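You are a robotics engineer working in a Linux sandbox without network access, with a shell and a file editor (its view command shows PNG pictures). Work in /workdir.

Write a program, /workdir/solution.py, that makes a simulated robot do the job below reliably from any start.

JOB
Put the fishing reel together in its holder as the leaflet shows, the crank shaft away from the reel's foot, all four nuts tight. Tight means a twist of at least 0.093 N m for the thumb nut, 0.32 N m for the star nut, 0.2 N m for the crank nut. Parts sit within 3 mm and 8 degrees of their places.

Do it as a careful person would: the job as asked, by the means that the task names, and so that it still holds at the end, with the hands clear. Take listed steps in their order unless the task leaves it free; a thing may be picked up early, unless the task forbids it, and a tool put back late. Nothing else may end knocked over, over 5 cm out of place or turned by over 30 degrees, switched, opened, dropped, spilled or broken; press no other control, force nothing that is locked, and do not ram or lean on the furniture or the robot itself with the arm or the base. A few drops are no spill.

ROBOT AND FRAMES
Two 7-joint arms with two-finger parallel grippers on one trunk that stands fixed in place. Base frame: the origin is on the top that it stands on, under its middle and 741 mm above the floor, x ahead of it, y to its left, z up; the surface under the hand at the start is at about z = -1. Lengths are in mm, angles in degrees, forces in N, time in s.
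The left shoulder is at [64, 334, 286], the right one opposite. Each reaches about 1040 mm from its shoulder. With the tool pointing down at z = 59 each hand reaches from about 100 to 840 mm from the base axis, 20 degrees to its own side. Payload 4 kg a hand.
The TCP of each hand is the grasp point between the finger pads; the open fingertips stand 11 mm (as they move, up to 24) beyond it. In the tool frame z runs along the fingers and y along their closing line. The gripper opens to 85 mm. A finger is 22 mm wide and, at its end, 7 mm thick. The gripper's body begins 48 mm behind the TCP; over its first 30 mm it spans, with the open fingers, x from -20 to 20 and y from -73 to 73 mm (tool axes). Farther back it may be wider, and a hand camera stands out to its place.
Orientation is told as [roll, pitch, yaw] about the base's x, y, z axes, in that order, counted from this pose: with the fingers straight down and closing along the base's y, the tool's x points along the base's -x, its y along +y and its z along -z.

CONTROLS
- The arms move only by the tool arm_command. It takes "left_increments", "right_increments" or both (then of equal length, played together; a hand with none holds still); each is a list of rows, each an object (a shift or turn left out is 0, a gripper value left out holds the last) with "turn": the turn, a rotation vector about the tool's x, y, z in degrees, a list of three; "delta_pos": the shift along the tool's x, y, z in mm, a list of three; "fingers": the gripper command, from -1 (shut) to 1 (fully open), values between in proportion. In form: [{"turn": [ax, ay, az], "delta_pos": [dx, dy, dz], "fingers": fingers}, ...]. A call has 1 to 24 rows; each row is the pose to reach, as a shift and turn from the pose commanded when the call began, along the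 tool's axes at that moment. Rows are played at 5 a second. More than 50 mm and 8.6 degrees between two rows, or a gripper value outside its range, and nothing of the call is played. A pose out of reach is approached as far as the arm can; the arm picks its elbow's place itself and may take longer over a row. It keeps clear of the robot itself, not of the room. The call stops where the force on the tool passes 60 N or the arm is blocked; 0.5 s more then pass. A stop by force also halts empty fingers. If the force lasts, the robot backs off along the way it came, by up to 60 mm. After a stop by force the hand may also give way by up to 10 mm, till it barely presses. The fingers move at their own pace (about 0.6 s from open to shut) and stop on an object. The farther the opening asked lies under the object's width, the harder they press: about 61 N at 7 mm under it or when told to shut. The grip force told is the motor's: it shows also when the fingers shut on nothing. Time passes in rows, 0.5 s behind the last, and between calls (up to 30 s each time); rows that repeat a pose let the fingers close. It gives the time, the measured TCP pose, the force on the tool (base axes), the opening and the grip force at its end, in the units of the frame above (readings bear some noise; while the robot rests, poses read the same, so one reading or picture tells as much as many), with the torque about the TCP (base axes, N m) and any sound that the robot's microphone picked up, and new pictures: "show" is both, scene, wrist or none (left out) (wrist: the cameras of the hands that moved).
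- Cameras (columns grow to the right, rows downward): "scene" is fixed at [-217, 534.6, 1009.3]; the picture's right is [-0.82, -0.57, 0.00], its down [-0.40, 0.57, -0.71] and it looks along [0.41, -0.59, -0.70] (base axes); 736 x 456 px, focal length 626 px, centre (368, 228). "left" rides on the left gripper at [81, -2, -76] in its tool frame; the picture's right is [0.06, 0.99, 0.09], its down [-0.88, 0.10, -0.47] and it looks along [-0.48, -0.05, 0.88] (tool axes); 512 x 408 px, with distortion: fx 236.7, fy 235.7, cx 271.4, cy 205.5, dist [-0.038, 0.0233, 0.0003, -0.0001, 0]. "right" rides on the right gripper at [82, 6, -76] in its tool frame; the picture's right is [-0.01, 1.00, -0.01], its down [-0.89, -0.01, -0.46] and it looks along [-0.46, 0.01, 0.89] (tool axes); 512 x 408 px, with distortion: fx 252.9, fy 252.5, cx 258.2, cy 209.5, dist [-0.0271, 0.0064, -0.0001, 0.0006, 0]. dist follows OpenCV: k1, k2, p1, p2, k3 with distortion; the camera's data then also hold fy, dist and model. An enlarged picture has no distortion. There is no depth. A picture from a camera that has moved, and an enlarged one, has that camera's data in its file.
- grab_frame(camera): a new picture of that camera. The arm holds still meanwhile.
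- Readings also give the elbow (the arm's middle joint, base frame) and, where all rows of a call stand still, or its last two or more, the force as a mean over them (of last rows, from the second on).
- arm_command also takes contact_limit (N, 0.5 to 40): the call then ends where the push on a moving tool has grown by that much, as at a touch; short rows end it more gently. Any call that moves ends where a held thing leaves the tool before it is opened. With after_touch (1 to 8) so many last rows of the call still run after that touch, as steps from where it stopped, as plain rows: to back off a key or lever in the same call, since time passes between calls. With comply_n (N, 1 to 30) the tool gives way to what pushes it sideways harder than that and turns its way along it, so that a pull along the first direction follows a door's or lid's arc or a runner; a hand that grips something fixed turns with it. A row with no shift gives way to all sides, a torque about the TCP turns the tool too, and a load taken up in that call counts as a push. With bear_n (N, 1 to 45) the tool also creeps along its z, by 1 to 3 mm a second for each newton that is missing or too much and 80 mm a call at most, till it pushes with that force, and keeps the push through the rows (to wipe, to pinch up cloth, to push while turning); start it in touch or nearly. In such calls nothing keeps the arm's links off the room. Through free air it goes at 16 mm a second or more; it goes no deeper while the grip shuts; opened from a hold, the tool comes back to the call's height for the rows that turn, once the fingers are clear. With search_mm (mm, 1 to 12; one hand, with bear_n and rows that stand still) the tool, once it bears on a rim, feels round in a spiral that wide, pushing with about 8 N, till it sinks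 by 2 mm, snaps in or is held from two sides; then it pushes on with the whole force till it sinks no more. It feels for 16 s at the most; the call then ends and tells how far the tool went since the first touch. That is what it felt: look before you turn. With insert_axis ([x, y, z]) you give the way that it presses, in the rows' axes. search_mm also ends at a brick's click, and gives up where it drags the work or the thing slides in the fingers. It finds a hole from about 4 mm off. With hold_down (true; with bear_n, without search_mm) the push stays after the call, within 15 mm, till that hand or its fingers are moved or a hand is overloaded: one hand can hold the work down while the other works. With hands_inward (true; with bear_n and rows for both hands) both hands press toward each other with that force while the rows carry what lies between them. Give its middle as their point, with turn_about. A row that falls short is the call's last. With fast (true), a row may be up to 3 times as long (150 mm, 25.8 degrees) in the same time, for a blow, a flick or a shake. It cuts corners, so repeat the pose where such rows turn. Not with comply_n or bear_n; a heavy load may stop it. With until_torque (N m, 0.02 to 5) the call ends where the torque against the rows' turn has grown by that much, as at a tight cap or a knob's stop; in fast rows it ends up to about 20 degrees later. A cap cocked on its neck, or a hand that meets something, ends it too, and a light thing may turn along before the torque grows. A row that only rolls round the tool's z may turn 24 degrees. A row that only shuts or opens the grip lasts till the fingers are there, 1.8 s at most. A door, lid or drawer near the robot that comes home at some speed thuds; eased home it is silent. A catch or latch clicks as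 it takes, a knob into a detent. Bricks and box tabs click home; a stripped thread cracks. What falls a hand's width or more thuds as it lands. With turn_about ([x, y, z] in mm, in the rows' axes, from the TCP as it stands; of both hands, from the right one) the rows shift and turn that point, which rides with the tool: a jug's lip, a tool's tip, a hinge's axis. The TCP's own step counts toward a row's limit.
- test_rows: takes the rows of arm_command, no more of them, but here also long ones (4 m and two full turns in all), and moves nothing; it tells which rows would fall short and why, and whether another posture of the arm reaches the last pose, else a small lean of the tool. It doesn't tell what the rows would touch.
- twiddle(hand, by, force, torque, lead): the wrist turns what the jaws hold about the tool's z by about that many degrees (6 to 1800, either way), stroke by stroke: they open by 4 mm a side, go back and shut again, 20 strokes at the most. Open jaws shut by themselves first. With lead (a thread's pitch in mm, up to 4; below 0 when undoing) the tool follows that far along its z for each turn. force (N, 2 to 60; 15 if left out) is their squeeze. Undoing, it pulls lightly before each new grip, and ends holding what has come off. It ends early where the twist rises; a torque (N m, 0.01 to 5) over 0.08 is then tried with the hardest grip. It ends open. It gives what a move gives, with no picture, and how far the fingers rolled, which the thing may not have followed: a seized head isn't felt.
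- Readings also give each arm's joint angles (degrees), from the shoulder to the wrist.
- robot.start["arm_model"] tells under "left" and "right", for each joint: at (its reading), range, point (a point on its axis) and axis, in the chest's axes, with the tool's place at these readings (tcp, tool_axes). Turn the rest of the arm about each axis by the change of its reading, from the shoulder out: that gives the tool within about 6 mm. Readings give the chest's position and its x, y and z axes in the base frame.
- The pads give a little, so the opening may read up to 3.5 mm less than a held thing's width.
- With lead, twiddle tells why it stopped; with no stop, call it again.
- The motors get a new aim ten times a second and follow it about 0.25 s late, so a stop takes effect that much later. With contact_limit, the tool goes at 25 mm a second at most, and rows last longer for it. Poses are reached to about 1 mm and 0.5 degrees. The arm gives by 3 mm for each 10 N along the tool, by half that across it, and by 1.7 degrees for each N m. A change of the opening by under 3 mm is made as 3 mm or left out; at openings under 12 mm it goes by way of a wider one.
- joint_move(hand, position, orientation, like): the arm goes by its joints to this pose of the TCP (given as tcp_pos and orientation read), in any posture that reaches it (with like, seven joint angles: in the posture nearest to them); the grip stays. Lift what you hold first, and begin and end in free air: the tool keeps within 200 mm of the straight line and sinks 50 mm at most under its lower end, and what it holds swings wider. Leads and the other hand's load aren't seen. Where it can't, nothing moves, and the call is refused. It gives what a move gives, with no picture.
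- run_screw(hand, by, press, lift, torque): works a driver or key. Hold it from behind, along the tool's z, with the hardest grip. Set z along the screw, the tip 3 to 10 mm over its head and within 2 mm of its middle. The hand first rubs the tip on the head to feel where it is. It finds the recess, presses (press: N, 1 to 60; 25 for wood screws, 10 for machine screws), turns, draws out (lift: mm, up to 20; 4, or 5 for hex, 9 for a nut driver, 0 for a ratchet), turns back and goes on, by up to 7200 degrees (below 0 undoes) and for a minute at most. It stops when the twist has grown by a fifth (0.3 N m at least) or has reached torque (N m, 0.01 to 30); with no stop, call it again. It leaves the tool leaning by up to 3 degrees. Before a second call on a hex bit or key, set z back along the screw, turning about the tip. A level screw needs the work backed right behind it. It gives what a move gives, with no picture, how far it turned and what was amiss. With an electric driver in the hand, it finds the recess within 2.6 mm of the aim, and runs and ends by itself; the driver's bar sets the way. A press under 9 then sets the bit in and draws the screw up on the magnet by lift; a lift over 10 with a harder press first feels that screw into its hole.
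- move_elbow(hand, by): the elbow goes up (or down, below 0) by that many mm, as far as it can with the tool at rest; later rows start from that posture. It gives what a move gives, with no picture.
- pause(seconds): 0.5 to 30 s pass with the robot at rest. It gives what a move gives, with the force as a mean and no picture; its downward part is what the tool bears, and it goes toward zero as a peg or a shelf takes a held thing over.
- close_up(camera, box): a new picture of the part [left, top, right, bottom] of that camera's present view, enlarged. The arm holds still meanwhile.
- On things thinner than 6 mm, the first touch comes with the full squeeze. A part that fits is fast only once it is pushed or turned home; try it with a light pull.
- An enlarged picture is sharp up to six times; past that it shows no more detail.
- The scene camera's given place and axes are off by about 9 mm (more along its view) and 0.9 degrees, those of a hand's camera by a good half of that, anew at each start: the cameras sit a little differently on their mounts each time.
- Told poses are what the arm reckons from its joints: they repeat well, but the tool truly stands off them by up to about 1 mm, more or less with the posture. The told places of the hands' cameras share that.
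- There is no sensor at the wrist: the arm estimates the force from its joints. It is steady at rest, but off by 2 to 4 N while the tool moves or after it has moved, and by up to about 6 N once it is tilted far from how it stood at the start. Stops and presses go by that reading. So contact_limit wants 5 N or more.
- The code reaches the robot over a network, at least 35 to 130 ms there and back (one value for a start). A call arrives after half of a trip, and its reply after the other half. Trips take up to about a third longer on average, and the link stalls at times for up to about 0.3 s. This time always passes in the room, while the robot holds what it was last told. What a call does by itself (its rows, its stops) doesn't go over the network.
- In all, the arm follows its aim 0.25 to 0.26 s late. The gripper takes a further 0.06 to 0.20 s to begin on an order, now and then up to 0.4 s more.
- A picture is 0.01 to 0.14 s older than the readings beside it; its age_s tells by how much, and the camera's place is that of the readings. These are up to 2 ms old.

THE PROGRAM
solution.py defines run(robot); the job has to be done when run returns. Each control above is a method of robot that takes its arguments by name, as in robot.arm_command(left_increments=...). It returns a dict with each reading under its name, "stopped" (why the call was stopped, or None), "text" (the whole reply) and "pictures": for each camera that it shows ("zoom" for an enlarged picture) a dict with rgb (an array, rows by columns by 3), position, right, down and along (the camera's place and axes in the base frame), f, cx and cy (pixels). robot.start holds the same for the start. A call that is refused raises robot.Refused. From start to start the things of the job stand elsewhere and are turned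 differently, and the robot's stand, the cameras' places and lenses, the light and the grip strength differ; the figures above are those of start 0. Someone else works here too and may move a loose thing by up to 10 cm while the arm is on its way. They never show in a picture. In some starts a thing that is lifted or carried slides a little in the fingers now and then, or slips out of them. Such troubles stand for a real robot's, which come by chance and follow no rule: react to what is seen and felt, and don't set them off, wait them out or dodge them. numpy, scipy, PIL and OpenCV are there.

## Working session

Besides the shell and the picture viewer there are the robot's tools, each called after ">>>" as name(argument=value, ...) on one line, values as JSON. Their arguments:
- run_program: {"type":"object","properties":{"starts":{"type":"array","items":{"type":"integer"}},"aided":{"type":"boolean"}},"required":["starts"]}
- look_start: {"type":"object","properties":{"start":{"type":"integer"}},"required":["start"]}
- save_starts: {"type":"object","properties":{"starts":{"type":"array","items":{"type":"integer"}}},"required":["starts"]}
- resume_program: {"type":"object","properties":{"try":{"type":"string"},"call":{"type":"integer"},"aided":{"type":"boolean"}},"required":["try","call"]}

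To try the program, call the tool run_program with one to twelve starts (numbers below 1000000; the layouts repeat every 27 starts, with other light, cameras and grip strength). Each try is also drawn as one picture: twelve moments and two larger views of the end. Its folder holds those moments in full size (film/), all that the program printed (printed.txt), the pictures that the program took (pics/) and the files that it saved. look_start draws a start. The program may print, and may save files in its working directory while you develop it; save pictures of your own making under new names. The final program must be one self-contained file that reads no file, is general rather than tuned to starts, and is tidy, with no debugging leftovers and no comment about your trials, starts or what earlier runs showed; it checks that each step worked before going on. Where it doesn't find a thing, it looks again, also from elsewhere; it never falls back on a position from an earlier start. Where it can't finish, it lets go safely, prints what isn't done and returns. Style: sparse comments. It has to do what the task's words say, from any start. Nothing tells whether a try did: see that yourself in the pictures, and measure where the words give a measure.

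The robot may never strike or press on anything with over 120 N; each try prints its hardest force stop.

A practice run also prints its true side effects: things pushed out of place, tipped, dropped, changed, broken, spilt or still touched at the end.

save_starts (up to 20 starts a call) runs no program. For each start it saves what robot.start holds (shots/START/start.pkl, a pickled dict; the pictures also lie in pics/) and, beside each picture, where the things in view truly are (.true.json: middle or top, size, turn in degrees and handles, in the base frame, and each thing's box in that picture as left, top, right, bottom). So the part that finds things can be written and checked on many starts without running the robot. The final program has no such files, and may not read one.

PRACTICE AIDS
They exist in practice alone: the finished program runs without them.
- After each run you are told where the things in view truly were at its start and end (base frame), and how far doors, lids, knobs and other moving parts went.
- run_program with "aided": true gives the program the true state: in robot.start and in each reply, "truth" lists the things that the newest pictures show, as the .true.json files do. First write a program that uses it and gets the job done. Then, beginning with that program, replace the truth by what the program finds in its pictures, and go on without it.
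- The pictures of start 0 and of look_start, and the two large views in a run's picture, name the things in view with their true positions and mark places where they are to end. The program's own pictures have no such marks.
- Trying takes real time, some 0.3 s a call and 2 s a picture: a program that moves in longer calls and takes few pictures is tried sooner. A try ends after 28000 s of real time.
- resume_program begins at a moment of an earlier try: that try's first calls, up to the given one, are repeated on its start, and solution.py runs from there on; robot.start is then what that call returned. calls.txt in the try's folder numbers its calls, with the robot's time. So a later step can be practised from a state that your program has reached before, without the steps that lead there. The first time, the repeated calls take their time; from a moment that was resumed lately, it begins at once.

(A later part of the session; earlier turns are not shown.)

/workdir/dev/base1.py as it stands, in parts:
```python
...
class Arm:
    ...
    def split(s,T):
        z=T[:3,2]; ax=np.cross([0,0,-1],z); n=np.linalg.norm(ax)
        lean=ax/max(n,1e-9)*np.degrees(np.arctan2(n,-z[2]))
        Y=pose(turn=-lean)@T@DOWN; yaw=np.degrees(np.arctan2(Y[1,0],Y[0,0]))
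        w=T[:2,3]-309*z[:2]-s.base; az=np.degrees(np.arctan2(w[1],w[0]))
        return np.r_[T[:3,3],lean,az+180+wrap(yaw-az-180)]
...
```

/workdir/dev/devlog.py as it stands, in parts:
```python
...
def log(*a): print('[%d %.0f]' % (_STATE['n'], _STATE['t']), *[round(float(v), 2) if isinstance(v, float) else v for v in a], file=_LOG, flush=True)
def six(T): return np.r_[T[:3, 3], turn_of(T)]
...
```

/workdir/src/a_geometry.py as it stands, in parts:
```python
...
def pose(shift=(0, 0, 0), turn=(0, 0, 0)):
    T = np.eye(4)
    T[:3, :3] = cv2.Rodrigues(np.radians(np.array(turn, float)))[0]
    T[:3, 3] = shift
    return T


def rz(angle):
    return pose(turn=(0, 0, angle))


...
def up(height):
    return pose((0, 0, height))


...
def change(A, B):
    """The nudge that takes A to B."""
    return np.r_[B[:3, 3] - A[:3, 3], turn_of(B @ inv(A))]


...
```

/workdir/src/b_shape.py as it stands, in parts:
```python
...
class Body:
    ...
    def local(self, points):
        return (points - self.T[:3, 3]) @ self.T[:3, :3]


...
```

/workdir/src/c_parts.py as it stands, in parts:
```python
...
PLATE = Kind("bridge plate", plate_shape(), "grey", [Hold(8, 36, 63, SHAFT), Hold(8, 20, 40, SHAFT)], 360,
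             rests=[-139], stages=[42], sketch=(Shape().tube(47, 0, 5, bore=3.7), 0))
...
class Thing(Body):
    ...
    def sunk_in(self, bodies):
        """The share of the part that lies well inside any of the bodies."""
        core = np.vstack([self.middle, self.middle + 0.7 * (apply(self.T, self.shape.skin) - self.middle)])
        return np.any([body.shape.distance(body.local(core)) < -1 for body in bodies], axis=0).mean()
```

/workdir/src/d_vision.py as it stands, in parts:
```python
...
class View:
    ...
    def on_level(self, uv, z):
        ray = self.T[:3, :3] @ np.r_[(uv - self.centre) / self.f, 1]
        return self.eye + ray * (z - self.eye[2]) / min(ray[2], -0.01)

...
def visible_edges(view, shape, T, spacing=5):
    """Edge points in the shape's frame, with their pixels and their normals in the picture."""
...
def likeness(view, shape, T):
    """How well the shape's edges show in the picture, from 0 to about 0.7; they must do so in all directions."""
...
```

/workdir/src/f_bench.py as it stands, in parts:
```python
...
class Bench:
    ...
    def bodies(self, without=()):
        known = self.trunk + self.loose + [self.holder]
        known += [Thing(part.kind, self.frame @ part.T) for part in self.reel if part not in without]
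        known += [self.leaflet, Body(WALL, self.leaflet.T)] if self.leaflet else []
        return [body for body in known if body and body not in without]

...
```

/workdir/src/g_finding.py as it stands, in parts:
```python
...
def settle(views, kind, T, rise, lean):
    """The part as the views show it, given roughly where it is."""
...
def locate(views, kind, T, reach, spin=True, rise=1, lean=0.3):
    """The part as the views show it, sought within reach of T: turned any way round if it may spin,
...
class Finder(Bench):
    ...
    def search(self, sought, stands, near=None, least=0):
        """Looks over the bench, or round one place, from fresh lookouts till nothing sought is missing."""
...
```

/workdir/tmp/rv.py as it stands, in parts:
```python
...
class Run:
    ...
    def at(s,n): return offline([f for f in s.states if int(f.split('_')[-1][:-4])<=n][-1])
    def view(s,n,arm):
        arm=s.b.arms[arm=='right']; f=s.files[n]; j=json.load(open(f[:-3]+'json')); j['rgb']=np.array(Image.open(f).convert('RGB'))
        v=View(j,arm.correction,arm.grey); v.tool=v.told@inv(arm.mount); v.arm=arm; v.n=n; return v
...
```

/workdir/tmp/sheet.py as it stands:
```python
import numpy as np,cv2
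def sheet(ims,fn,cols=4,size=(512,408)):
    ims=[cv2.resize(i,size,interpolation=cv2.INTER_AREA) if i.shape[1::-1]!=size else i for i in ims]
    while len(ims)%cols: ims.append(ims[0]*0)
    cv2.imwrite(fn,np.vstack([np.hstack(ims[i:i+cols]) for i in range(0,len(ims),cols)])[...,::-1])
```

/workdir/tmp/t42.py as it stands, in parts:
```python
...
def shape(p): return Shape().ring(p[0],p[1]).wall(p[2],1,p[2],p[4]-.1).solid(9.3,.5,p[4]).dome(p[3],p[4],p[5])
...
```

```bash
cd /workdir && ls runs/031_start90/pics | sed -n '1,4p'; ls runs/031_start90/pics | wc -l; cat tmp/rv.py; cat tmp/off.py; cat dev/devlog.py | head -120
```

```text
000_left.json
000_left.png
000_right.json
000_right.png
1352
from off import *
import re,json,glob
from PIL import Image
np.set_printoptions(precision=2,suppress=True,linewidth=200)
class Run:
    def __init__(s,d):
        s.d=d='/workdir/runs/'+d; s.states=sorted(glob.glob(d+'/state_*.pkl'),key=lambda f:int(f.split('_')[-1][:-4])); s.b=offline(s.states[0])
        s.calls={int(l.split()[0]):l for l in open(d+'/calls.txt') if 'close_up' in l}
        s.files=dict(zip(s.calls,sorted(glob.glob(d+'/pics/*_zoom.png'),key=lambda f:int(f.split('/')[-1].split('_')[0]))))
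        s.lines=open(d+'/log.txt').read().split('\n')
    def at(s,n): return offline([f for f in s.states if int(f.split('_')[-1][:-4])<=n][-1])
    def view(s,n,arm):
        arm=s.b.arms[arm=='right']; f=s.files[n]; j=json.load(open(f[:-3]+'json')); j['rgb']=np.array(Image.open(f).convert('RGB'))
        v=View(j,arm.correction,arm.grey); v.tool=v.told@inv(arm.mount); v.arm=arm; v.n=n; return v
    def picks(s,name=None):
        out=[]; cur=None
        for l in s.lines:
            if not l.startswith('['): continue
            n=int(l[1:].split()[0]); w=l.split()
            m=re.search(r' plan (\w+) ([a-z ]+) \[([^\]]*)\] slant (\S+) spin (\S+) tilt (\S+) later (\S+) open (\S+)',l)
            if m:
                cur=dict(kind=KINDS[m[2]],arm=m[1],middle=np.array(m[3].split(),float),slant=float(m[4]),tilt=float(m[6]),opening=float(m[8]),hand=[],seen=[],reel=[],run=s)
                if name in (None,m[2]): out.append(cur)
                else: cur=None
            elif cur and len(w)>2:
                if w[2] in('hover','over','gripped'): cur[w[2]]=s.view(n,cur['arm'])
                elif w[2]=='in': cur['hand'].append(s.view(n,cur['arm']))
                elif w[2] in('seen','reel'): cur[w[2]].append(s.view(n,cur['arm']))
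        return out
from ld import *
import builtins,time
builtins.log=lambda *a: print(*[round(float(v), 2) if isinstance(v, float) else v for v in a]); builtins.six=lambda T: np.r_[T[:3,3],turn_of(T)]
builtins.truly=lambda *a:''; builtins.note_reply=builtins.snap=builtins.keep=lambda *a,**k: None
from j_assembly import *
def offline(fn):
    s=rich(pickle.load(open(fn,'rb')))
    b=Fitter.__new__(Fitter); b.arms=[]
    for name,d in zip(('left','right'),s['arms']):
        a=Arm.__new__(Arm); vars(a).update(d); a.name=name; a.side=1 if name=='left' else -1; a.aim=a.T; a.load=a.load_seen=None; a.width=85; a.sag=0
        a.lens['rgb']=np.zeros((408,512,3),'u1'); a.joints=a.posture(a.T)
        w=a.wrist(a.T); l=np.radians(a.joints[1]); a.elbow=a.shoulder+UPPER_ARM*(np.sin(l)*unit(w*FLAT)+np.cos(l)*Z)
        b.arms.append(a)
    for k in 'frame table holder leaflet reel loose cartons'.split(): setattr(b,k,s[k])
    for t,q in zip(b.loose,s['scores']): t.score=q
    b.trunk=[Body(MAST,np.eye(4))]+[Body(COLUMN,pose(a.shoulder)) for a in b.arms]
    b.cruise=80; b.failed=[]; b.margin=MARGIN; b.stands=[]; b.decoys=[]; b.able=b.arms; b.moves=0; b.overviews=[]
    b.todo=STEPS[len(STEPS)-s['left']:]; b.wanted=[BLOCK]+[t.kind for t in b.todo]
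    return b
import pickle, time, os
np.set_printoptions(precision=2, suppress=True, linewidth=200)
_LOG = open('log.txt', 'w'); _STATE = {'t': 0, 'n': 0}
def log(*a): print('[%d %.0f]' % (_STATE['n'], _STATE['t']), *[round(float(v), 2) if isinstance(v, float) else v for v in a], file=_LOG, flush=True)
def six(T): return np.r_[T[:3, 3], turn_of(T)]
def note_reply(arm, reply):
    _STATE['t'] = reply['t']
    extra = [l for l in reply['text'].split('\n') if not l.startswith(('t:', 'left_', 'right_', 'chest', 'left joints', 'right joints'))]
    _STATE[arm.name] = arm
    if extra or reply['stopped']: log('    >', ' | '.join(extra).replace('the force on the tool changed by as much as was asked; the commanded pose now lies on the row\'s line, as far along as the tool got', 'TOUCH')[:300])
class Counted:
    def __init__(s, r): s.r = r; s.start = r.start; s.Refused = r.Refused; watch(r.start, True)
    def __getattr__(s, k):
        def f(**a):
            r = getattr(s.r, k)(**a); _STATE['n'] += 1
            if r.get('truth'): watch(r)
            if _STATE['t'] > CAP: raise Capped()
            return r
        return f
def snap(tag, view, items):
    k = 1.5
    im = cv2.resize((255 * (view.rgb / 255.) ** .8).astype('u1'), None, fx=k, fy=k, interpolation=cv2.INTER_CUBIC)
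    for (shape, T), col in zip(items, [(255, 0, 0), (0, 255, 0), (255, 0, 255), (0, 255, 255)] * 9):
        for u, v in visible_edges(view, shape, T, 7)[1]:
            cv2.circle(im, (int(((u + .5) * k - .5) * 16), int(((v + .5) * k - .5) * 16)), 16, col, -1, cv2.LINE_AA, 4)
    os.makedirs('snaps', exist_ok=True)
    cv2.imwrite('snaps/%04d_%s.jpg' % (_STATE['n'], tag.replace(' ', '_')), im[::-1, ::-1, ::-1])

def plain(o):
    if isinstance(o, View): return dict(_='view', rgb=o.rgb, f=o.f, centre=o.centre, told=o.told, T=o.T, cast=o.grey, tool=getattr(o, 'tool', None), screens=plain(o.screens))
    if isinstance(o, Thing): return dict(_='thing', name=o.kind.name, T=o.T)
    if isinstance(o, Body): return dict(_='body', T=o.T, shape={k: v for k, v in vars(o.shape).items() if k in ('tubes', 'blocks', 'corners')})
    if isinstance(o, dict): return {k: plain(v) for k, v in o.items()}
    if isinstance(o, (list, tuple)): return [plain(v) for v in o]
    return o
KEEP = False
def keep(tag, o):
    if KEEP: pickle.dump((tag, plain(o)), open('kept.pkl', 'ab'))

def checkpoint(b, todo):
    pickle.dump(plain(dict(frame=b.frame, table=b.table, holder=b.holder, leaflet=b.leaflet, reel=b.reel, loose=b.loose, scores=[t.score for t in b.loose], cartons=b.cartons, left=len(todo),
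        arms=[dict(correction=a.correction, grey=a.grey, mount=a.mount, shoulder=a.shoulder, T=a.T, lens={k: a.lens[k] for k in ('f', 'cx', 'cy')}) for a in b.arms])), open('state_%d.pkl' % _STATE['n'], 'wb'))

_SEEN = []
_NAMES = {'pillar': 'spacer pillar', 'spool': 'line spool', 'crank': 'double crank', 'block': 'spool block'}
def watch(r, quiet=False):
    truth = r.get('truth') or []
    _STATE['truth'] = truth = truth['things'] if isinstance(truth, dict) else truth
    hands = [a.T[:3, 3] for a in (_STATE.get('left'), _STATE.get('right')) if a is not None and getattr(a, 'load', None)]
    for t in truth:
        if 'centre' not in t: continue
        c = np.array(t['centre'])
        if not any(n == t['name'] and norm(c - p) < 4 for n, p in _SEEN) and not any(norm(c - h) < 45 for h in hands):
            if not quiet: log('      TRUE', t['name'], c, 'yaw', t.get('yaw'), 'tilt', t.get('tilt'), 'was', [p.tolist() for n, p in _SEEN if n == t['name'] and norm(c - p) < 110][-2:])
            _SEEN.append((t['name'], c))
def truly(kind, T):
    m = apply(T, kind.middle + (np.array([0, 5, 0]) if kind is FRAME else 0))
    c = [t for t in _STATE.get('truth', []) if t['name'] == _NAMES.get(kind.name, kind.name)]
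    if not c: return ''
    t = min(c, key=lambda t: norm(t['centre'] - m))
    return '| true %s yaw %.0f tilt %s' % ((t['centre'] - m).round(1), wrap(t['yaw'] - bearing(T[:, 0]), kind.period or 1e-3), t['tilt'])

def finish():
    import resource
    log('END', time.process_time(), 'rss', resource.getrusage(resource.RUSAGE_SELF).ru_maxrss // 1024)

CAP = 3000
class Capped(BaseException): pass
_run = run
def run(robot):
    try: _run(robot)
    except Capped: print('CAPPED'); finish()
```

```bash
cd /workdir/tmp && cat dv.py | head -40; cat > t70.py <<'E'
from rv import *
import cv2
R=Run('031_start90'); b=R.at(389)
print(b.table,PLATE.middle,PLATE.step,PLATE.extent)
P=[t for t in b.loose if t.kind is PLATE][0]
T0=pose((381,345,24))@rz(-16)@pose(-PLATE.middle); T0=up(b.table-T0[2,3])@T0
ims=[]
for n,a in ((155,'right'),(203,'left'),(238,'left'),(404,'left'),(407,'left'),(409,'left')):
    v=R.view(n,a)
    t=settle([v],PLATE,T0,1,.3)
    print(n,likeness(v,PLATE.shape,T0),t.score,change(T0,t.T),[ (round(x.score,2),change(T0,x.T)[[0,1,2,5]]) for x in [locate([v],PLATE,T0,7,s,r) for s,r in ((0,1),(1,1),(1,6))]])
    im=v.rgb.copy()
    for u,w in visible_edges(v,PLATE.shape,T0,9)[1]: cv2.circle(im,(int(u),int(w)),1,(255,0,0),-1)
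    ims.append(cv2.resize(im,(400,400))[...,::-1])
cv2.imwrite('o.png',np.vstack([np.hstack(ims[:3]),np.hstack(ims[3:])]))
E
python3 t70.py
```

```text
import sys,pickle; sys.path[:0]=['/workdir/src','/workdir/tmp']
from d_vision import *
from sheet import sheet
np.set_printoptions(precision=2,suppress=True,linewidth=170)
def draw(view,items,k=2,gamma=1.):
    im=cv2.resize((255*(view.rgb/255.)**gamma).astype('u1'),None,fx=k,fy=k,interpolation=cv2.INTER_CUBIC)
    for (shape,T),col in zip(items,[(255,0,0),(0,255,0),(255,0,255),(0,255,255)]*5):
        for u,v in visible_edges(view,shape,T,6)[1]:
            cv2.circle(im,(int(((u+.5)*k-.5)*16),int(((v+.5)*k-.5)*16)),14,col,-1,cv2.LINE_AA,4)
    return im
def ortho(view,T,z,half,s):
    g=(np.arange(int(2*half*s))+.5)/s-half
    X,Y=np.meshgrid(g,-g)
    return sample(view.rgb,view.project(apply(T,np.stack([X,Y,X*0+z],-1))))
from scipy.ndimage import maximum_filter
def grads(v):
    if not hasattr(v,'gx'):
        v.gx=cv2.Sobel(v.smooth,-1,1,0,ksize=1)/2; v.gy=cv2.Sobel(v.smooth,-1,0,1,ksize=1)/2
    return v.gx,v.gy
def evidence(v,P,tan):
    """thin edge evidence at 3D points P (...,3) with tangents"""
    gx,gy=grads(v); uv=v.project(P); t=unit(v.project(P+.1*tan)-uv); n=(t[...,::-1]*[1,-1]).astype('f4')
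    g=[norm(sample(gx,uv+k*n)*n[...,:1]+sample(gy,uv+k*n)*n[...,1:],axis=-1) for k in (-1.2,0,1.2)]
    return np.maximum(g[1]-np.maximum(g[0],g[2]),0)/(g[1]+4*v.grain)*v.inside(uv)*3
def peaks(M,a,b,n=10):
    M=cv2.GaussianBlur(M,(0,0),.8)
    i,j=np.nonzero((M==maximum_filter(M,7))); o=np.argsort(-M[i,j])[:n]
    return ' '.join(f'({a[j[k]]:.2f},{b[i[k]]:.2f}):{M[i[k],j[k]]:.2f}' for k in o)
def ringmap(VT,at,rr,zz,step=.05,n=8,na=48):
    r=np.arange(*rr,step); z=np.arange(*zz,step*1.5); M=np.zeros((len(z),len(r)))
    for q,(v,T) in enumerate(VT):
        out=heading(np.arange(na)*360/na+q*3.3); tan=(out[:,[1,0,2]]*[-1,1,0])@T[:3,:3].T
        P=np.array([*at,0])+r[None,:,None,None]*out+z[:,None,None,None]*Z
        M+=evidence(v,apply(T,P.reshape(-1,na,3)),tan).mean(-1).reshape(M.shape)/len(VT)
    return peaks(M,r,z,n)
def linemap(VT,axis,span,aa,bb,step=.05,n=6):
    """lines along axis; the two other coordinates are searched"""
    a=np.arange(*aa,step); b=np.arange(*bb,step); M=np.zeros((len(b),len(a))); e=np.eye(3); o=[k for k in range(3) if k!=axis]
    for v,T in VT:
        P=a[None,:,None,None]*e[o[0]]+b[:,None,None,None]*e[o[1]]+np.linspace(*span,8)[:,None]*e[axis]
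-8.10779680640174 [ 0.   0.  31.5] 3.5 56.57958995963121
155 0.31145279385052405 0.7418122145786092 [0.09 0.43 0.63 0.2  0.02 0.38] [(0.74, array([0.09, 0.43, 0.63, 0.38])), (0.74, array([0.09, 0.43, 0.63, 0.38])), (0.74, array([0.08, 0.48, 0.58, 0.38]))]
203 0.7012635386733801 0.7410856149764307 [ 0.07  0.36 -0.33  0.23 -0.1   0.34] [(0.74, array([ 0.07,  0.36, -0.33,  0.34])), (0.74, array([ 0.07,  0.36, -0.33,  0.34])), (0.74, array([ 0.1 ,  0.42, -0.5 ,  0.34]))]
238 0.298947682330247 0.7303277141959826 [-0.87 -0.7  -0.41 -0.01  0.08  0.12] [(0.73, array([-0.87, -0.7 , -0.41,  0.12])), (0.73, array([-0.87, -0.7 , -0.41,  0.12])), (0.73, array([-0.86, -0.71, -0.56,  0.12]))]
404 0.3395777743491346 0.7434446488777007 [-0.81 -0.51 -0.25  0.2   0.08  0.36] [(0.74, array([-0.81, -0.51, -0.25,  0.36])), (0.74, array([-0.81, -0.51, -0.25,  0.36])), (0.74, array([-0.82, -0.5 , -0.29,  0.35]))]
407 0.3120139162473209 0.7306200308870592 [-0.8  -0.66 -0.23  0.14  0.12  0.41] [(0.73, array([-0.8 , -0.66, -0.23,  0.41])), (0.73, array([-0.8 , -0.66, -0.23,  0.41])), (0.73, array([-0.81, -0.66, -0.26,  0.4 ]))]
409 0.2815788766408488 0.694616317673248 [-0.73 -0.61 -0.01  0.18  0.14  0.3 ] [(0.69, array([-0.73, -0.61, -0.01,  0.3 ])), (0.69, array([-0.73, -0.61, -0.01,  0.3 ])), (0.69, array([-0.73, -0.61, -0.01,  0.3 ]))]
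```

View /workdir/tmp/o.png

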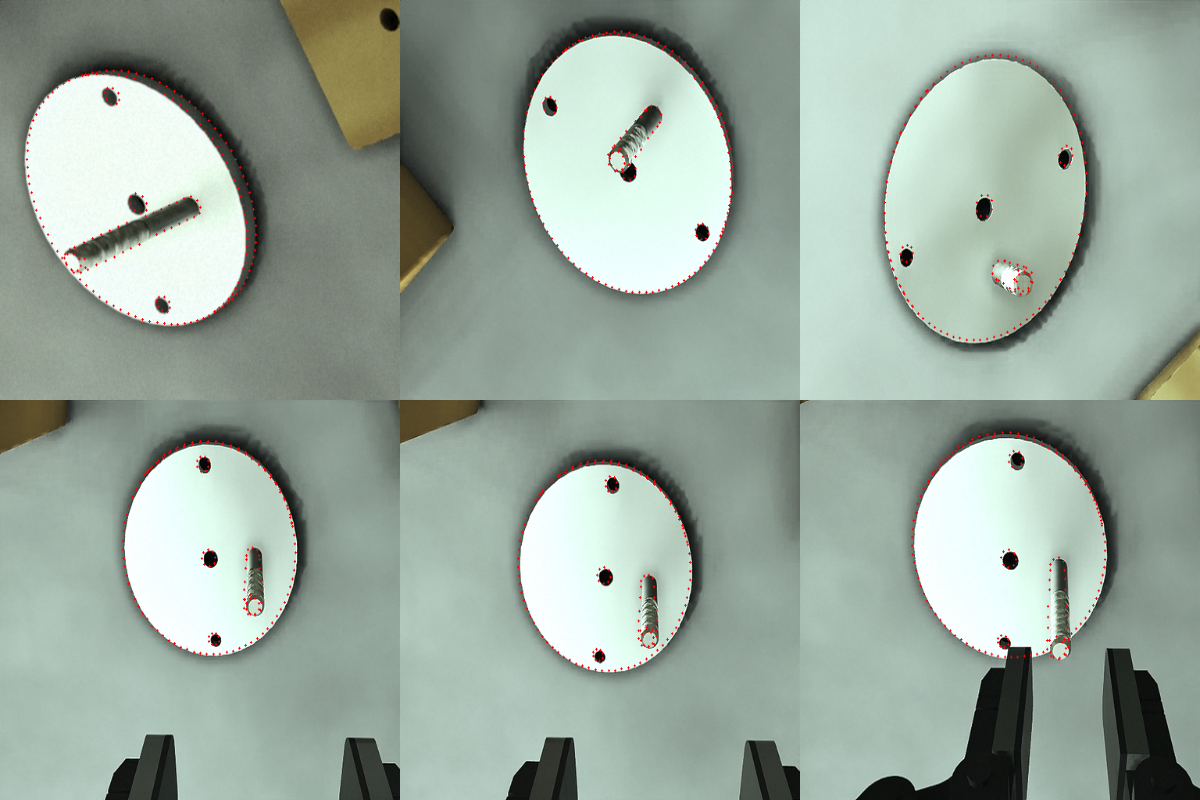

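```bash
cd /workdir && sed -n 47,92p runs/031_start90/log.txt | grep -v "hop\|twin" | cut -c1-130; grep surveyed runs/031_start90/log.txt | cut -c1-1100; cat src/c_parts.py | sed -n 1,187p
```

```text
[135 178]   stand right [ 40.   360.   361.89   0.     0.    -0.   -50.  ] 137 ['spool', 'block', 'crank', 'bridge plate', 'gear c
[152 186]     suspect spool 0 0.48478305 0.62 [ 449.83 -202.99   26.  ]
[153 186]     suspect block 0 0.59350014 0.59 [417.09 161.42   7.92]
[154 186]     suspect crank 0 0.39931422 0.52 [ 257.76 -170.88    7.46]
[155 186]     suspect bridge plate 0 0.30760273 0.4 [382.27 328.96  37.36]
[156 186]     suspect bridge plate 0 0.23345199 0.38 [383.35 323.33  43.52]
[159 186]     suspect gear cover 0 0.5795259 0.59 [ 391.31 -368.69    4.81]
[160 186]     suspect star nut 0 0.37866548 0.58 [458.78   9.29  -1.68]
[161 186]     suspect large gear 0 0.6634426 0.6 [ 120.62 -235.31   -3.08]
[163 186]     suspect drag collar 0 0.38259345 0.46 [ 194.77 -104.97    1.85]
[164 186]     suspect crank nut 0 0.5177481 0.42 [343.42  96.45   0.72]
[166 186]     suspect crank nut 0 0.34220207 0.29 [443.09 -85.09   1.  ]
[167 186]     suspect crank nut 0 0.27144575 0.44 [344.03  94.79   3.86]
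[168 186]     suspect thumb nut 0 0.71686196 0.64 [524.95  55.1   -1.26]
[169 186]     suspect thumb nut 0 0.61141026 0.63 [260.69  92.66  -1.22]
[171 186]     suspect small gear 0 0.56331563 0.61 [218.46 198.56  -2.  ]
[172 186]     suspect pillar 0 0.5529783 0.65 [481.81  56.17  11.85]
[173 186]     suspect pillar 0 0.5381893 0.63 [443.01 -88.71  12.08]
[174 186]     suspect pillar 0 0.50369704 0.59 [489.32 239.8   11.84]
[174 186]   stand right [  0.   360.   361.89   0.     0.    -0.     0.  ] 137 ['bridge plate']
[187 220]   stand left [-20.   220.   361.89   0.     0.    -0.   -50.  ] 103 ['bridge plate']
[203 239]     suspect bridge plate 0 0.5276079 0.41 [376.25 340.14  42.48]
[205 239]   stand right [-20.   360.   361.89   0.     0.    -0.   -50.  ] 118 ['bridge plate']
[224 265]   stand left [  0.   220.   361.89  -0.     0.     0.    50.  ] 114 ['bridge plate']
[238 278]     suspect bridge plate 0 0.5740025 0.44 [379.24 344.74  47.18]
[238 278] surveyed [352.43 -44.21   7.89   0.02  -0.07 -85.06] ('spool', 0.62, [450.0, -203.0, 26.0]) ('block', 0.59, [417.0, 161.
[238 278] surveyed [352.43 -44.21   7.89   0.02  -0.07 -85.06] ('spool', 0.62, [450.0, -203.0, 26.0]) ('block', 0.59, [417.0, 161.0, 8.0]) ('crank', 0.52, [258.0, -171.0, 7.0]) ('gear cover', 0.59, [391.0, -369.0, 5.0]) ('star nut', 0.58, [459.0, 9.0, -2.0]) ('large gear', 0.6, [121.0, -235.0, -3.0]) ('drag collar', 0.46, [195.0, -105.0, 2.0]) ('crank nut', 0.44, [344.0, 95.0, 4.0]) ('thumb nut', 0.64, [525.0, 55.0, -1.0]) ('thumb nut', 0.63, [261.0, 93.0, -1.0]) ('small gear', 0.61, [218.0, 199.0, -2.0]) ('pillar', 0.65, [482.0, 56.0, 12.0]) ('pillar', 0.63, [443.0, -89.0, 12.0]) ('pillar', 0.59, [489.0, 240.0, 12.0]) ('bridge plate', 0.44, [379.0, 345.0, 47.0])
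from b_shape import *  #DEV


# ---------------------------------------------------------------- the reel
# The frame's axes: x along its two rods, y toward its foot, z up from the holder's top.

ROD_A, ROD_B, PIN, SHAFT = (-39, 0), (39, 0), (0, -39), (0, -24)
BOARD = 16


def dish_shape():
    s = Shape().tube(47, 0, 20, bore=31, chamfer=1.2).ring(31, 10).solid(32, 0, 10)
    return s.tube(8, 9, 18, bore=3.2, chamfer=1, mouth=1)


def frame_shape():
    s = dish_shape().tube(2.35, 19, 34, chamfer=0.8, at=PIN)
    for at in (ROD_A, ROD_B):
        s.wall(2.32, 20, 2.32, 82, at).wall(2.5, 83, 2.5, 95, at).ring(2.5, 95.3, at).solid(2.3, 20, 96, at)
    return s.box(-5.8, 5.8, 44, 55, 5, 46).box(-32, 32, 53.1, 57, 33, 46.3)


def spool_shape():
    s = Shape().tube(2.97, 0, 70, chamfer=1).tube(6, 50.2, 51.8).wall(25, 13, 25, 47).solid(25, 12, 48)
    return s.tube(28, 9.8, 12.4, chamfer=0.7).tube(28, 47.4, 50.1, chamfer=0.7)


def plate_shape():
    s = Shape().tube(47, 0, 5).ring(3, 5, ROD_A).ring(3, 5, ROD_B).ring(3.7, 5)
    s.ring(3.55, 5, SHAFT).wall(3.55, 5, 3.55, 29, SHAFT).wall(4, 34, 4, 62, SHAFT)
    return s.ring(4, 62.6, SHAFT).ring(3, 63.7, SHAFT).solid(3.55, 4, 63, SHAFT).solid(4, 33, 62.6, SHAFT)


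def gear_shape(teeth, root, tip, flank, height, bore):
    tooth = [(root, -flank, 0), (tip, -0.52, 0), (tip, 0.52, 0), (root, flank, 0)]
    corners = np.vstack([apply(rz(360 * k / teeth), tooth) for k in range(teeth)])[:, :2]
    s = Shape().outline(corners, height).outline(corners, 0).ring(bore, height).ring(bore, 0)
    return s.wall(tip - 0.3, 0, tip - 0.3, height).solid(tip - 1.5, 0, height, bore=bore).ribbed(tip, 0, height, teeth)


def cover_shape():
    s = Shape().ring(46.8, 17.8).ring(47, 0).wall(47, 0, 47, 17).solid(46.8, 0, 17.8).tube(10, 17, 27, chamfer=1)
    return s.ring(3.1, 18, ROD_A).ring(3.1, 18, ROD_B).ring(8.3, 18, SHAFT)


def star_shape():
    s = Shape().tube(9, 0, 12, bore=4.3, chamfer=0.5, mouth=0.85)
    arm = [(7, -4.55, 0), (22, -2.9, 0), (23.7, -0.5, 0), (23.7, 0.5, 0), (22, 2.9, 0), (7, 4.55, 0)]
    face = [(7, -4, 0), (21.7, -2.3, 0), (23.1, 0, 0), (21.7, 2.3, 0), (7, 4, 0)]
    for k in range(6):
        s.prism(apply(rz(60 * k), arm)[:, :2], 3.8, 10.1).outline(apply(rz(60 * k), face)[:, :2], 10.7)
    return s


def crank_shape():
    s = Shape().tube(9, 0, 8, bore=4.3, chamfer=0.65, mouth=0.85).box(-48, 48, -6, 6, 0, 4)
    for at in ((-43, 0), (43, 0)):
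        s.ring(5.9, 31, at).ring(8.4, 28.2, at).wall(8.4, 15, 8.4, 28, at).wall(5.7, 5, 8.2, 14, at)
        s.solid(8.35, 14, 28.2, at).solid(5.6, 4, 30.9, at)
    return s


def thumb_nut_shape():
    s = Shape().ring(8.56, 14).ring(3.65, 14).ring(2.75, 13.2).ring(9, 0.7).ring(3.65, 0).wall(9, 1, 9, 13)
    return s.solid(8.45, 0, 14, bore=3.6).solid(8.9, 0.8, 13.2, bore=2.75)


def cap_shape():
    s = Shape().ring(9.6, 0.2).ring(5.1, 0).ring(4.25, 0.85).wall(9.85, 1, 9.85, 12.6)
    return s.solid(9.3, 0, 12.7, bore=5).solid(9.4, 0.9, 12.7, bore=4.25).dome(9.55, 12.7, 18.1)


def holder_shape():
    s = Shape().box(-80, 80, -80, 80, -BOARD, 0)
    for at in (*product((-37.5, 37.5), repeat=2), (-11.5, 55), (11.5, 55)):
        s.solid(4.8, 0, 12, at)
    return s


def block_shape():
    s = Shape().box(-74.5, 74.5, -34.5, 34.5, 0, 14).ring(3.6, 14, (-35, 0))
    for at in ((28, -21.5), (28, 21.5), (65, 0)):
        s.tube(2.3, 14, 26, at=at)
    return s


def leaflet_shape():
    sheet = pose((0, -96, 2)) @ rx(61)
    s = Shape().convex([(x, *p) for x in (-210, 210) for p in ((-96, 0), (-96, 2), (49.4, 264.3), (97, 0))])
    s.lines += [apply(sheet, [(x, 0, 0.1), (x, 300, 0.1)]) for x in (-210, 210)]
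    s.lines += [apply(sheet, [(x, 95, 0.1), (x, 271, 0.1)]) for x in (-122, -41, 41, 122)]
    s.lines += [apply(sheet, [(-210, y, 0.1), (210, y, 0.1)]) for y in (0, 95, 183, 271, 300)]
    return s


class Hold:
    """A stretch of a part, from z0 to z1 along the upright line through axle, that the pads can pinch."""

    def __init__(self, width, z0, z1, axle=(0, 0), spin_step=15):
        self.width, self.z0, self.z1, self.axle = width, z0, z1, axle
        self.middle, self.spins = pose((*axle, (z0 + z1) / 2)), range(0, 360, spin_step)

    def lowest(self, tilt):
        """How low the middle of a tilted fingertip's end may go."""
        return self.z0 + 11 * abs(np.sin(np.radians(tilt)))


class Kind:
    """A sort of part, fitted by the first of its holds. It looks the same after a turn by period (0: after
    any turn), and like sketch from afar. It can come to lie tipped about its x axis by any of the angles
    in rests, and is righted by putting it down at ever smaller angles out of stages. Turned over
    about the height mirror it looks much the same, and if it is reversible it is the same."""

    def __init__(self, name, shape, colour=None, holds=(), period=0, rests=(), stages=(), reversible=False, mirror=0,
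                 sketch=None):
        self.name, self.shape, self.colour, self.holds = name, shape, colour, holds
        self.period, self.rests, self.stages, self.reversible = period, rests, (0, *stages), reversible
        self.sketch, self.sketch_period = sketch or (shape, period)
        self.radius, self.height = norm(shape.skin[:, :2], axis=1).max(), shape.skin[:, 2].max()
        self.middle, self.mirror = np.array([0, 0, self.height / 2]), mirror
        self.reversal = up(2 * mirror or self.height) @ rx(180)
        self.extent = np.hypot(self.radius, self.height / 2)
        self.step = np.clip(self.radius / 9, 2.6 if sketch else 1.4, 3.5)
        self.spots = min(0.55 * self.radius, 28) * heading(np.arange(0, 360, 60)) + Z * min(self.height / 2, 20)

    def resting(self, turn):
        """The part turned like this and standing on the origin."""
        T = turn @ pose(-self.middle)
        return up(-self.bottom(T)) @ T

    def bottom(self, T):
        return apply(T, self.shape.skin)[:, 2].min()

    def rests_at(self, tipped):
        return any(abs(abs(tipped) - abs(rest)) < 3 for rest in (0, *self.rests))

    def aligned(self, T, like):
        """The pose nearest to like in which the part looks as it does at T."""
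        if self.reversible and T[:3, 2] @ like[:3, 2] < 0:
            T = T @ self.reversal
        turn = bearing((inv(T) @ like)[:, 0])
        return T @ rz(turn - wrap(turn, self.period) if self.period else turn)


DISH = dish_shape()
FRAME = Kind("reel frame", frame_shape(), period=360)
HOLDER = Kind("holder", holder_shape())
LEAFLET = Kind("leaflet", leaflet_shape())
BLOCK = Kind("block", block_shape(), "brown", period=360, sketch=(Shape().box(-74.5, 74.5, -34.5, 34.5, 0, 14), 180))
PILLAR = Kind("pillar", Shape().tube(6, 0, 40, bore=2.95, chamfer=0.52, mouth=0.82), "grey", [Hold(12, 20, 40)],
              rests=[90], reversible=True)
SPOOL = Kind("spool", spool_shape(), "grey", [Hold(6, 54, 70), Hold(56, 9, 13), Hold(56, 47, 51)],
             rests=[22, 90, 141], stages=[22, 90], mirror=29.95)
PLATE = Kind("bridge plate", plate_shape(), "grey", [Hold(8, 36, 63, SHAFT), Hold(8, 20, 40, SHAFT)], 360,
             rests=[-139], stages=[42], sketch=(Shape().tube(47, 0, 5, bore=3.7), 0))
SMALL_GEAR = Kind("small gear", gear_shape(12, 5.85, 8.05, 1.08, 12, 3.32), "brown", [Hold(13, 2.5, 12)], 30,
                  rests=[90], reversible=True, sketch=(Shape().tube(7.4, 0, 12, bore=3.3).ribbed(7.5, 0, 12, 9), 0))
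LARGE_GEAR = Kind("large gear", gear_shape(29, 16, 18.02, 1.2, 9, 4.27), "brown", [Hold(33, 2, 9)], 360 / 29,
                  rests=[90], stages=[45], reversible=True, sketch=(Shape().tube(17.2, 0, 9, bore=4.3), 0))
COLLAR = Kind("drag collar", Shape().tube(13, 0, 3, chamfer=0.55).tube(7.5, 2, 19, bore=4.5, chamfer=1), "black",
              [Hold(15, 6, 19), Hold(26, 0, 3)], rests=[109, 180], stages=[30, 109])
COVER = Kind("gear cover", cover_shape(), "blue", [Hold(20, 19.5, 27)], 360,
             sketch=(Shape().tube(47, 0, 18).tube(10, 17, 27), 0))
THUMB_NUT = Kind("thumb nut", thumb_nut_shape(), "grey", [Hold(18, 4.5, 14)], rests=[90], reversible=True)
STAR_NUT = Kind("star nut", star_shape(), "brown", [Hold(42, 4, 10.5, spin_step=60)], 60, rests=[180], stages=[76],
                mirror=6.95)
CRANK = Kind("crank", crank_shape(), "black", [Hold(18, 1.8, 8, spin_step=180), Hold(17, 15, 28, (43, 0)),
                                               Hold(17, 15, 28, (-43, 0))], 180, rests=[91.5])
CRANK_NUT = Kind("crank nut", cap_shape(), "black", [Hold(20, 3, 13)], rests=[90, 180], stages=[90],
                 mirror=7)
CRANK.spots = np.array([(-43., 0, 24), (43, 0, 24)])
PLATE.spots[:, 2], SPOOL.spots[:, 2], PILLAR.spots[::2, 2] = 5, 50, 37


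class Thing(Body):
    def __init__(self, kind, T, score=1):
        super().__init__(kind.shape, T)
        self.kind, self.score, self.certain = kind, score, False

    @property
    def middle(self):
        return apply(self.T, self.kind.middle)

    def sunk_in(self, bodies):
        """The share of the part that lies well inside any of the bodies."""
        core = np.vstack([self.middle, self.middle + 0.7 * (apply(self.T, self.shape.skin) - self.middle)])
        return np.any([body.shape.distance(body.local(core)) < -1 for body in bodies], axis=0).mean()
```

```bash
cd /workdir/tmp && cat > t71.py <<'E'
from rv import *
R=Run('031_start90'); b=R.at(389)
T0=pose((381,345,24))@rz(-16)@pose(-PLATE.middle); T0=up(b.table-T0[2,3])@T0
for n,a in ((155,'right'),(203,'left'),(238,'left')):
    v=R.view(n,a)
    c=v.on_level(np.array(v.rgb.shape[1::-1])/2,b.table+31.5); T=pose((c[0],c[1],b.table))
    print(n,'start',c)
    for fr in ((0,1,.3),(1,6,.3),(1,3,8)):
        x=locate([v],PLATE,T,7,*fr); print('  ',fr,round(x.score,2),change(T0,x.T), x.sunk_in(b.bodies(b.loose)))
    for body in b.bodies(b.loose): print(Thing(PLATE,T0).sunk_in([body]).round(2),end=' ')
print(b.leaflet.local(T0[:3,3][None]),six(b.leaflet.T))
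E
python3 t71.py
```

```text
155 start [378.13 292.18  23.39]
   (0, 1, 0.3) 0.1 [  -5.84  -47.02    0.52    0.09    0.08 -162.93] 0.0
   (1, 6, 0.3) 0.11 [  -3.91  -63.19   15.15    0.06    0.12 -161.96] 0.0
   (1, 3, 8) 0.1 [  2.31 -44.05  26.53  41.66  -9.91  64.06] 0.0
0.0 0.0 0.0 0.0 0.0 0.0 0.0 0.0 0.0 0.0 0.0 203 start [385.12 349.65  23.39]
   (0, 1, 0.3) 0.74 [ 0.07  0.37 -0.35  0.23 -0.1   0.34] 0.0
   (1, 6, 0.3) 0.74 [ 0.09  0.39 -0.43  0.23 -0.1   0.34] 0.0
   (1, 3, 8) 0.46 [-2.46 -2.73  8.29 -2.93 -1.28 -0.75] 0.0
0.0 0.0 0.0 0.0 0.0 0.0 0.0 0.0 0.0 0.0 0.0 238 start [384.25 344.91  23.39]
   (0, 1, 0.3) 0.73 [-0.87 -0.7  -0.41 -0.01  0.08  0.12] 0.0
   (1, 6, 0.3) 0.73 [-0.86 -0.71 -0.56  0.02  0.06  0.11] 0.0
   (1, 3, 8) 0.46 [-1.84  0.77  5.97 -3.24  9.45 72.19] 0.0
0.0 0.0 0.0 0.0 0.0 0.0 0.0 0.0 0.0 0.0 0.0 [[-324.71 -230.46   -0.12]] [662.49  63.38  -7.98  -0.    -0.   -80.38]
```

```bash
cd /workdir/tmp && cat > t72.py <<'E'
import glob,re,collections,numpy as np
Q=collections.defaultdict(list); G=[]
for f in sorted(glob.glob('/workdir/runs/0[23]*/log.txt')):
    run=f.split('/')[-2]
    if run[:3] not in('026','027','030','031') or run=='031_start90': continue
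    step=None
    for l in open(f):
        m=re.search(r'STEP (\d+) (.*)',l)
        if m: step=m[2]
        m=re.search(r'   reel \[[^\]]*\] (\S+)',l)
        if m: Q[step].append((float(m[1]),run))
        m=re.search(r'  gap (\S+)',l)
        if m: gap=float(m[1])
        m=re.search(r'\[(\d+) .*   over (\S+) .*true \[([^\]]*)\]',l)
        if m:
            e=np.array(m[3].split(),float); G.append((run,m[1],step,float(m[2]),gap,e))
for k,v in Q.items(): v.sort(); print(k,len(v),v[:3],np.median([a for a,_ in v]))
print(len(G))
for g in G:
    if abs(g[4])>2 or abs(g[5]).max()>1.8: print(g)
E
python3 t72.py
```

```text
pillar 267 [(0.56, '027_start67'), (0.57, '027_start62'), (0.57, '027_start67')] 0.66
spool 87 [(0.42, '027_start88'), (0.42, '030_start75'), (0.43, '027_start66')] 0.65
bridge plate 111 [(0.3, '027_start45'), (0.3, '031_start91'), (0.31, '027_start47')] 0.65
small gear 87 [(0.64, '030_start136'), (0.66, '027_start62'), (0.67, '027_start67')] 0.72
large gear 87 [(0.68, '031_start100'), (0.69, '027_start47'), (0.7, '027_start62')] 0.76
drag collar 87 [(0.65, '027_start62'), (0.68, '030_start136'), (0.68, '031_start100')] 0.75
gear cover 80 [(0.39, '027_start88'), (0.44, '027_start88'), (0.47, '027_start67')] 0.67
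thumb nut 164 [(0.44, '026_start42'), (0.45, '026_start42'), (0.49, '030_start139')] 0.67
star nut 116 [(0.52, '031_start84'), (0.53, '026_start42'), (0.55, '030_start139')] 0.62
crank 146 [(0.51, '026_start42'), (0.52, '026_start42'), (0.54, '026_start42')] 0.63
crank nut 95 [(0.48, '026_start42'), (0.52, '026_start42'), (0.53, '026_start42')] 0.66
560
('026_start39', '406', 'pillar', 0.67, 0.37, array([2.4, 0.7, 0.6]))
('026_start39', '510', 'spool', 0.0, -0.35, array([-12.6,  93.5,  -1.2]))
('026_start39', '726', 'large gear', 0.59, 0.58, array([ 27.5,   2.8, 153. ]))
('026_start39', '1374', 'thumb nut', 0.64, -44.04, array([-1.4,  1.7, -0.8]))
('026_start40', '738', 'small gear', 0.01, 1.0, array([95. , -6.5, -0.6]))
('026_start42', '350', 'pillar', 0.66, 14.63, array([-0.5,  0.1, -0. ]))
('026_start42', '2733', 'crank', 0.0, 0.05, array([-60.2,  31.3,   0.1]))
('026_start63', '1469', 'crank nut', 0.48, -16.49, array([-0.3,  0.8,  0.6]))
('027_start60', '830', 'thumb nut', 0.0, 0.11, array([-54.9,  28.4,   0.3]))
('027_start67', '469', 'drag collar', 0.0, 0.57, array([ 9.3, 60.5,  0.7]))
('027_start69', '347', 'pillar', 0.71, 14.12, array([ 0.5, -0.1, -0. ]))
('027_start88', '354', 'pillar', 0.55, 0.41, array([ 0.9, -1.9,  0.2]))
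('030_start136', '671', 'large gear', 0.0, -0.18, array([-58.6, -63.6,   0.6]))
('030_start70', '377', 'spool', 0.62, -12.4, array([-0.6,  0.4,  0.7]))
('030_start75', '840', 'thumb nut', 0.0, -0.27, array([-10.6, -75.4,   0.2]))
('030_start79', '294', 'pillar', 0.68, 11.98, array([ 0.2, -0.4,  0.5]))
('031_start91', '484', 'drag collar', 0.0, 0.69, array([  0.2, -71.7,   0.3]))
('031_start97', '394', 'spool', 0.6, -12.08, array([0.1, 0.2, 0.3]))
('031_start97', '480', 'small gear', 0.51, 3.02, array([ 0.6,  0.5, -2.8]))
('031_start97', '847', 'thumb nut', 0.0, -0.15, array([ 77.2, -41.6,   0.2]))
```

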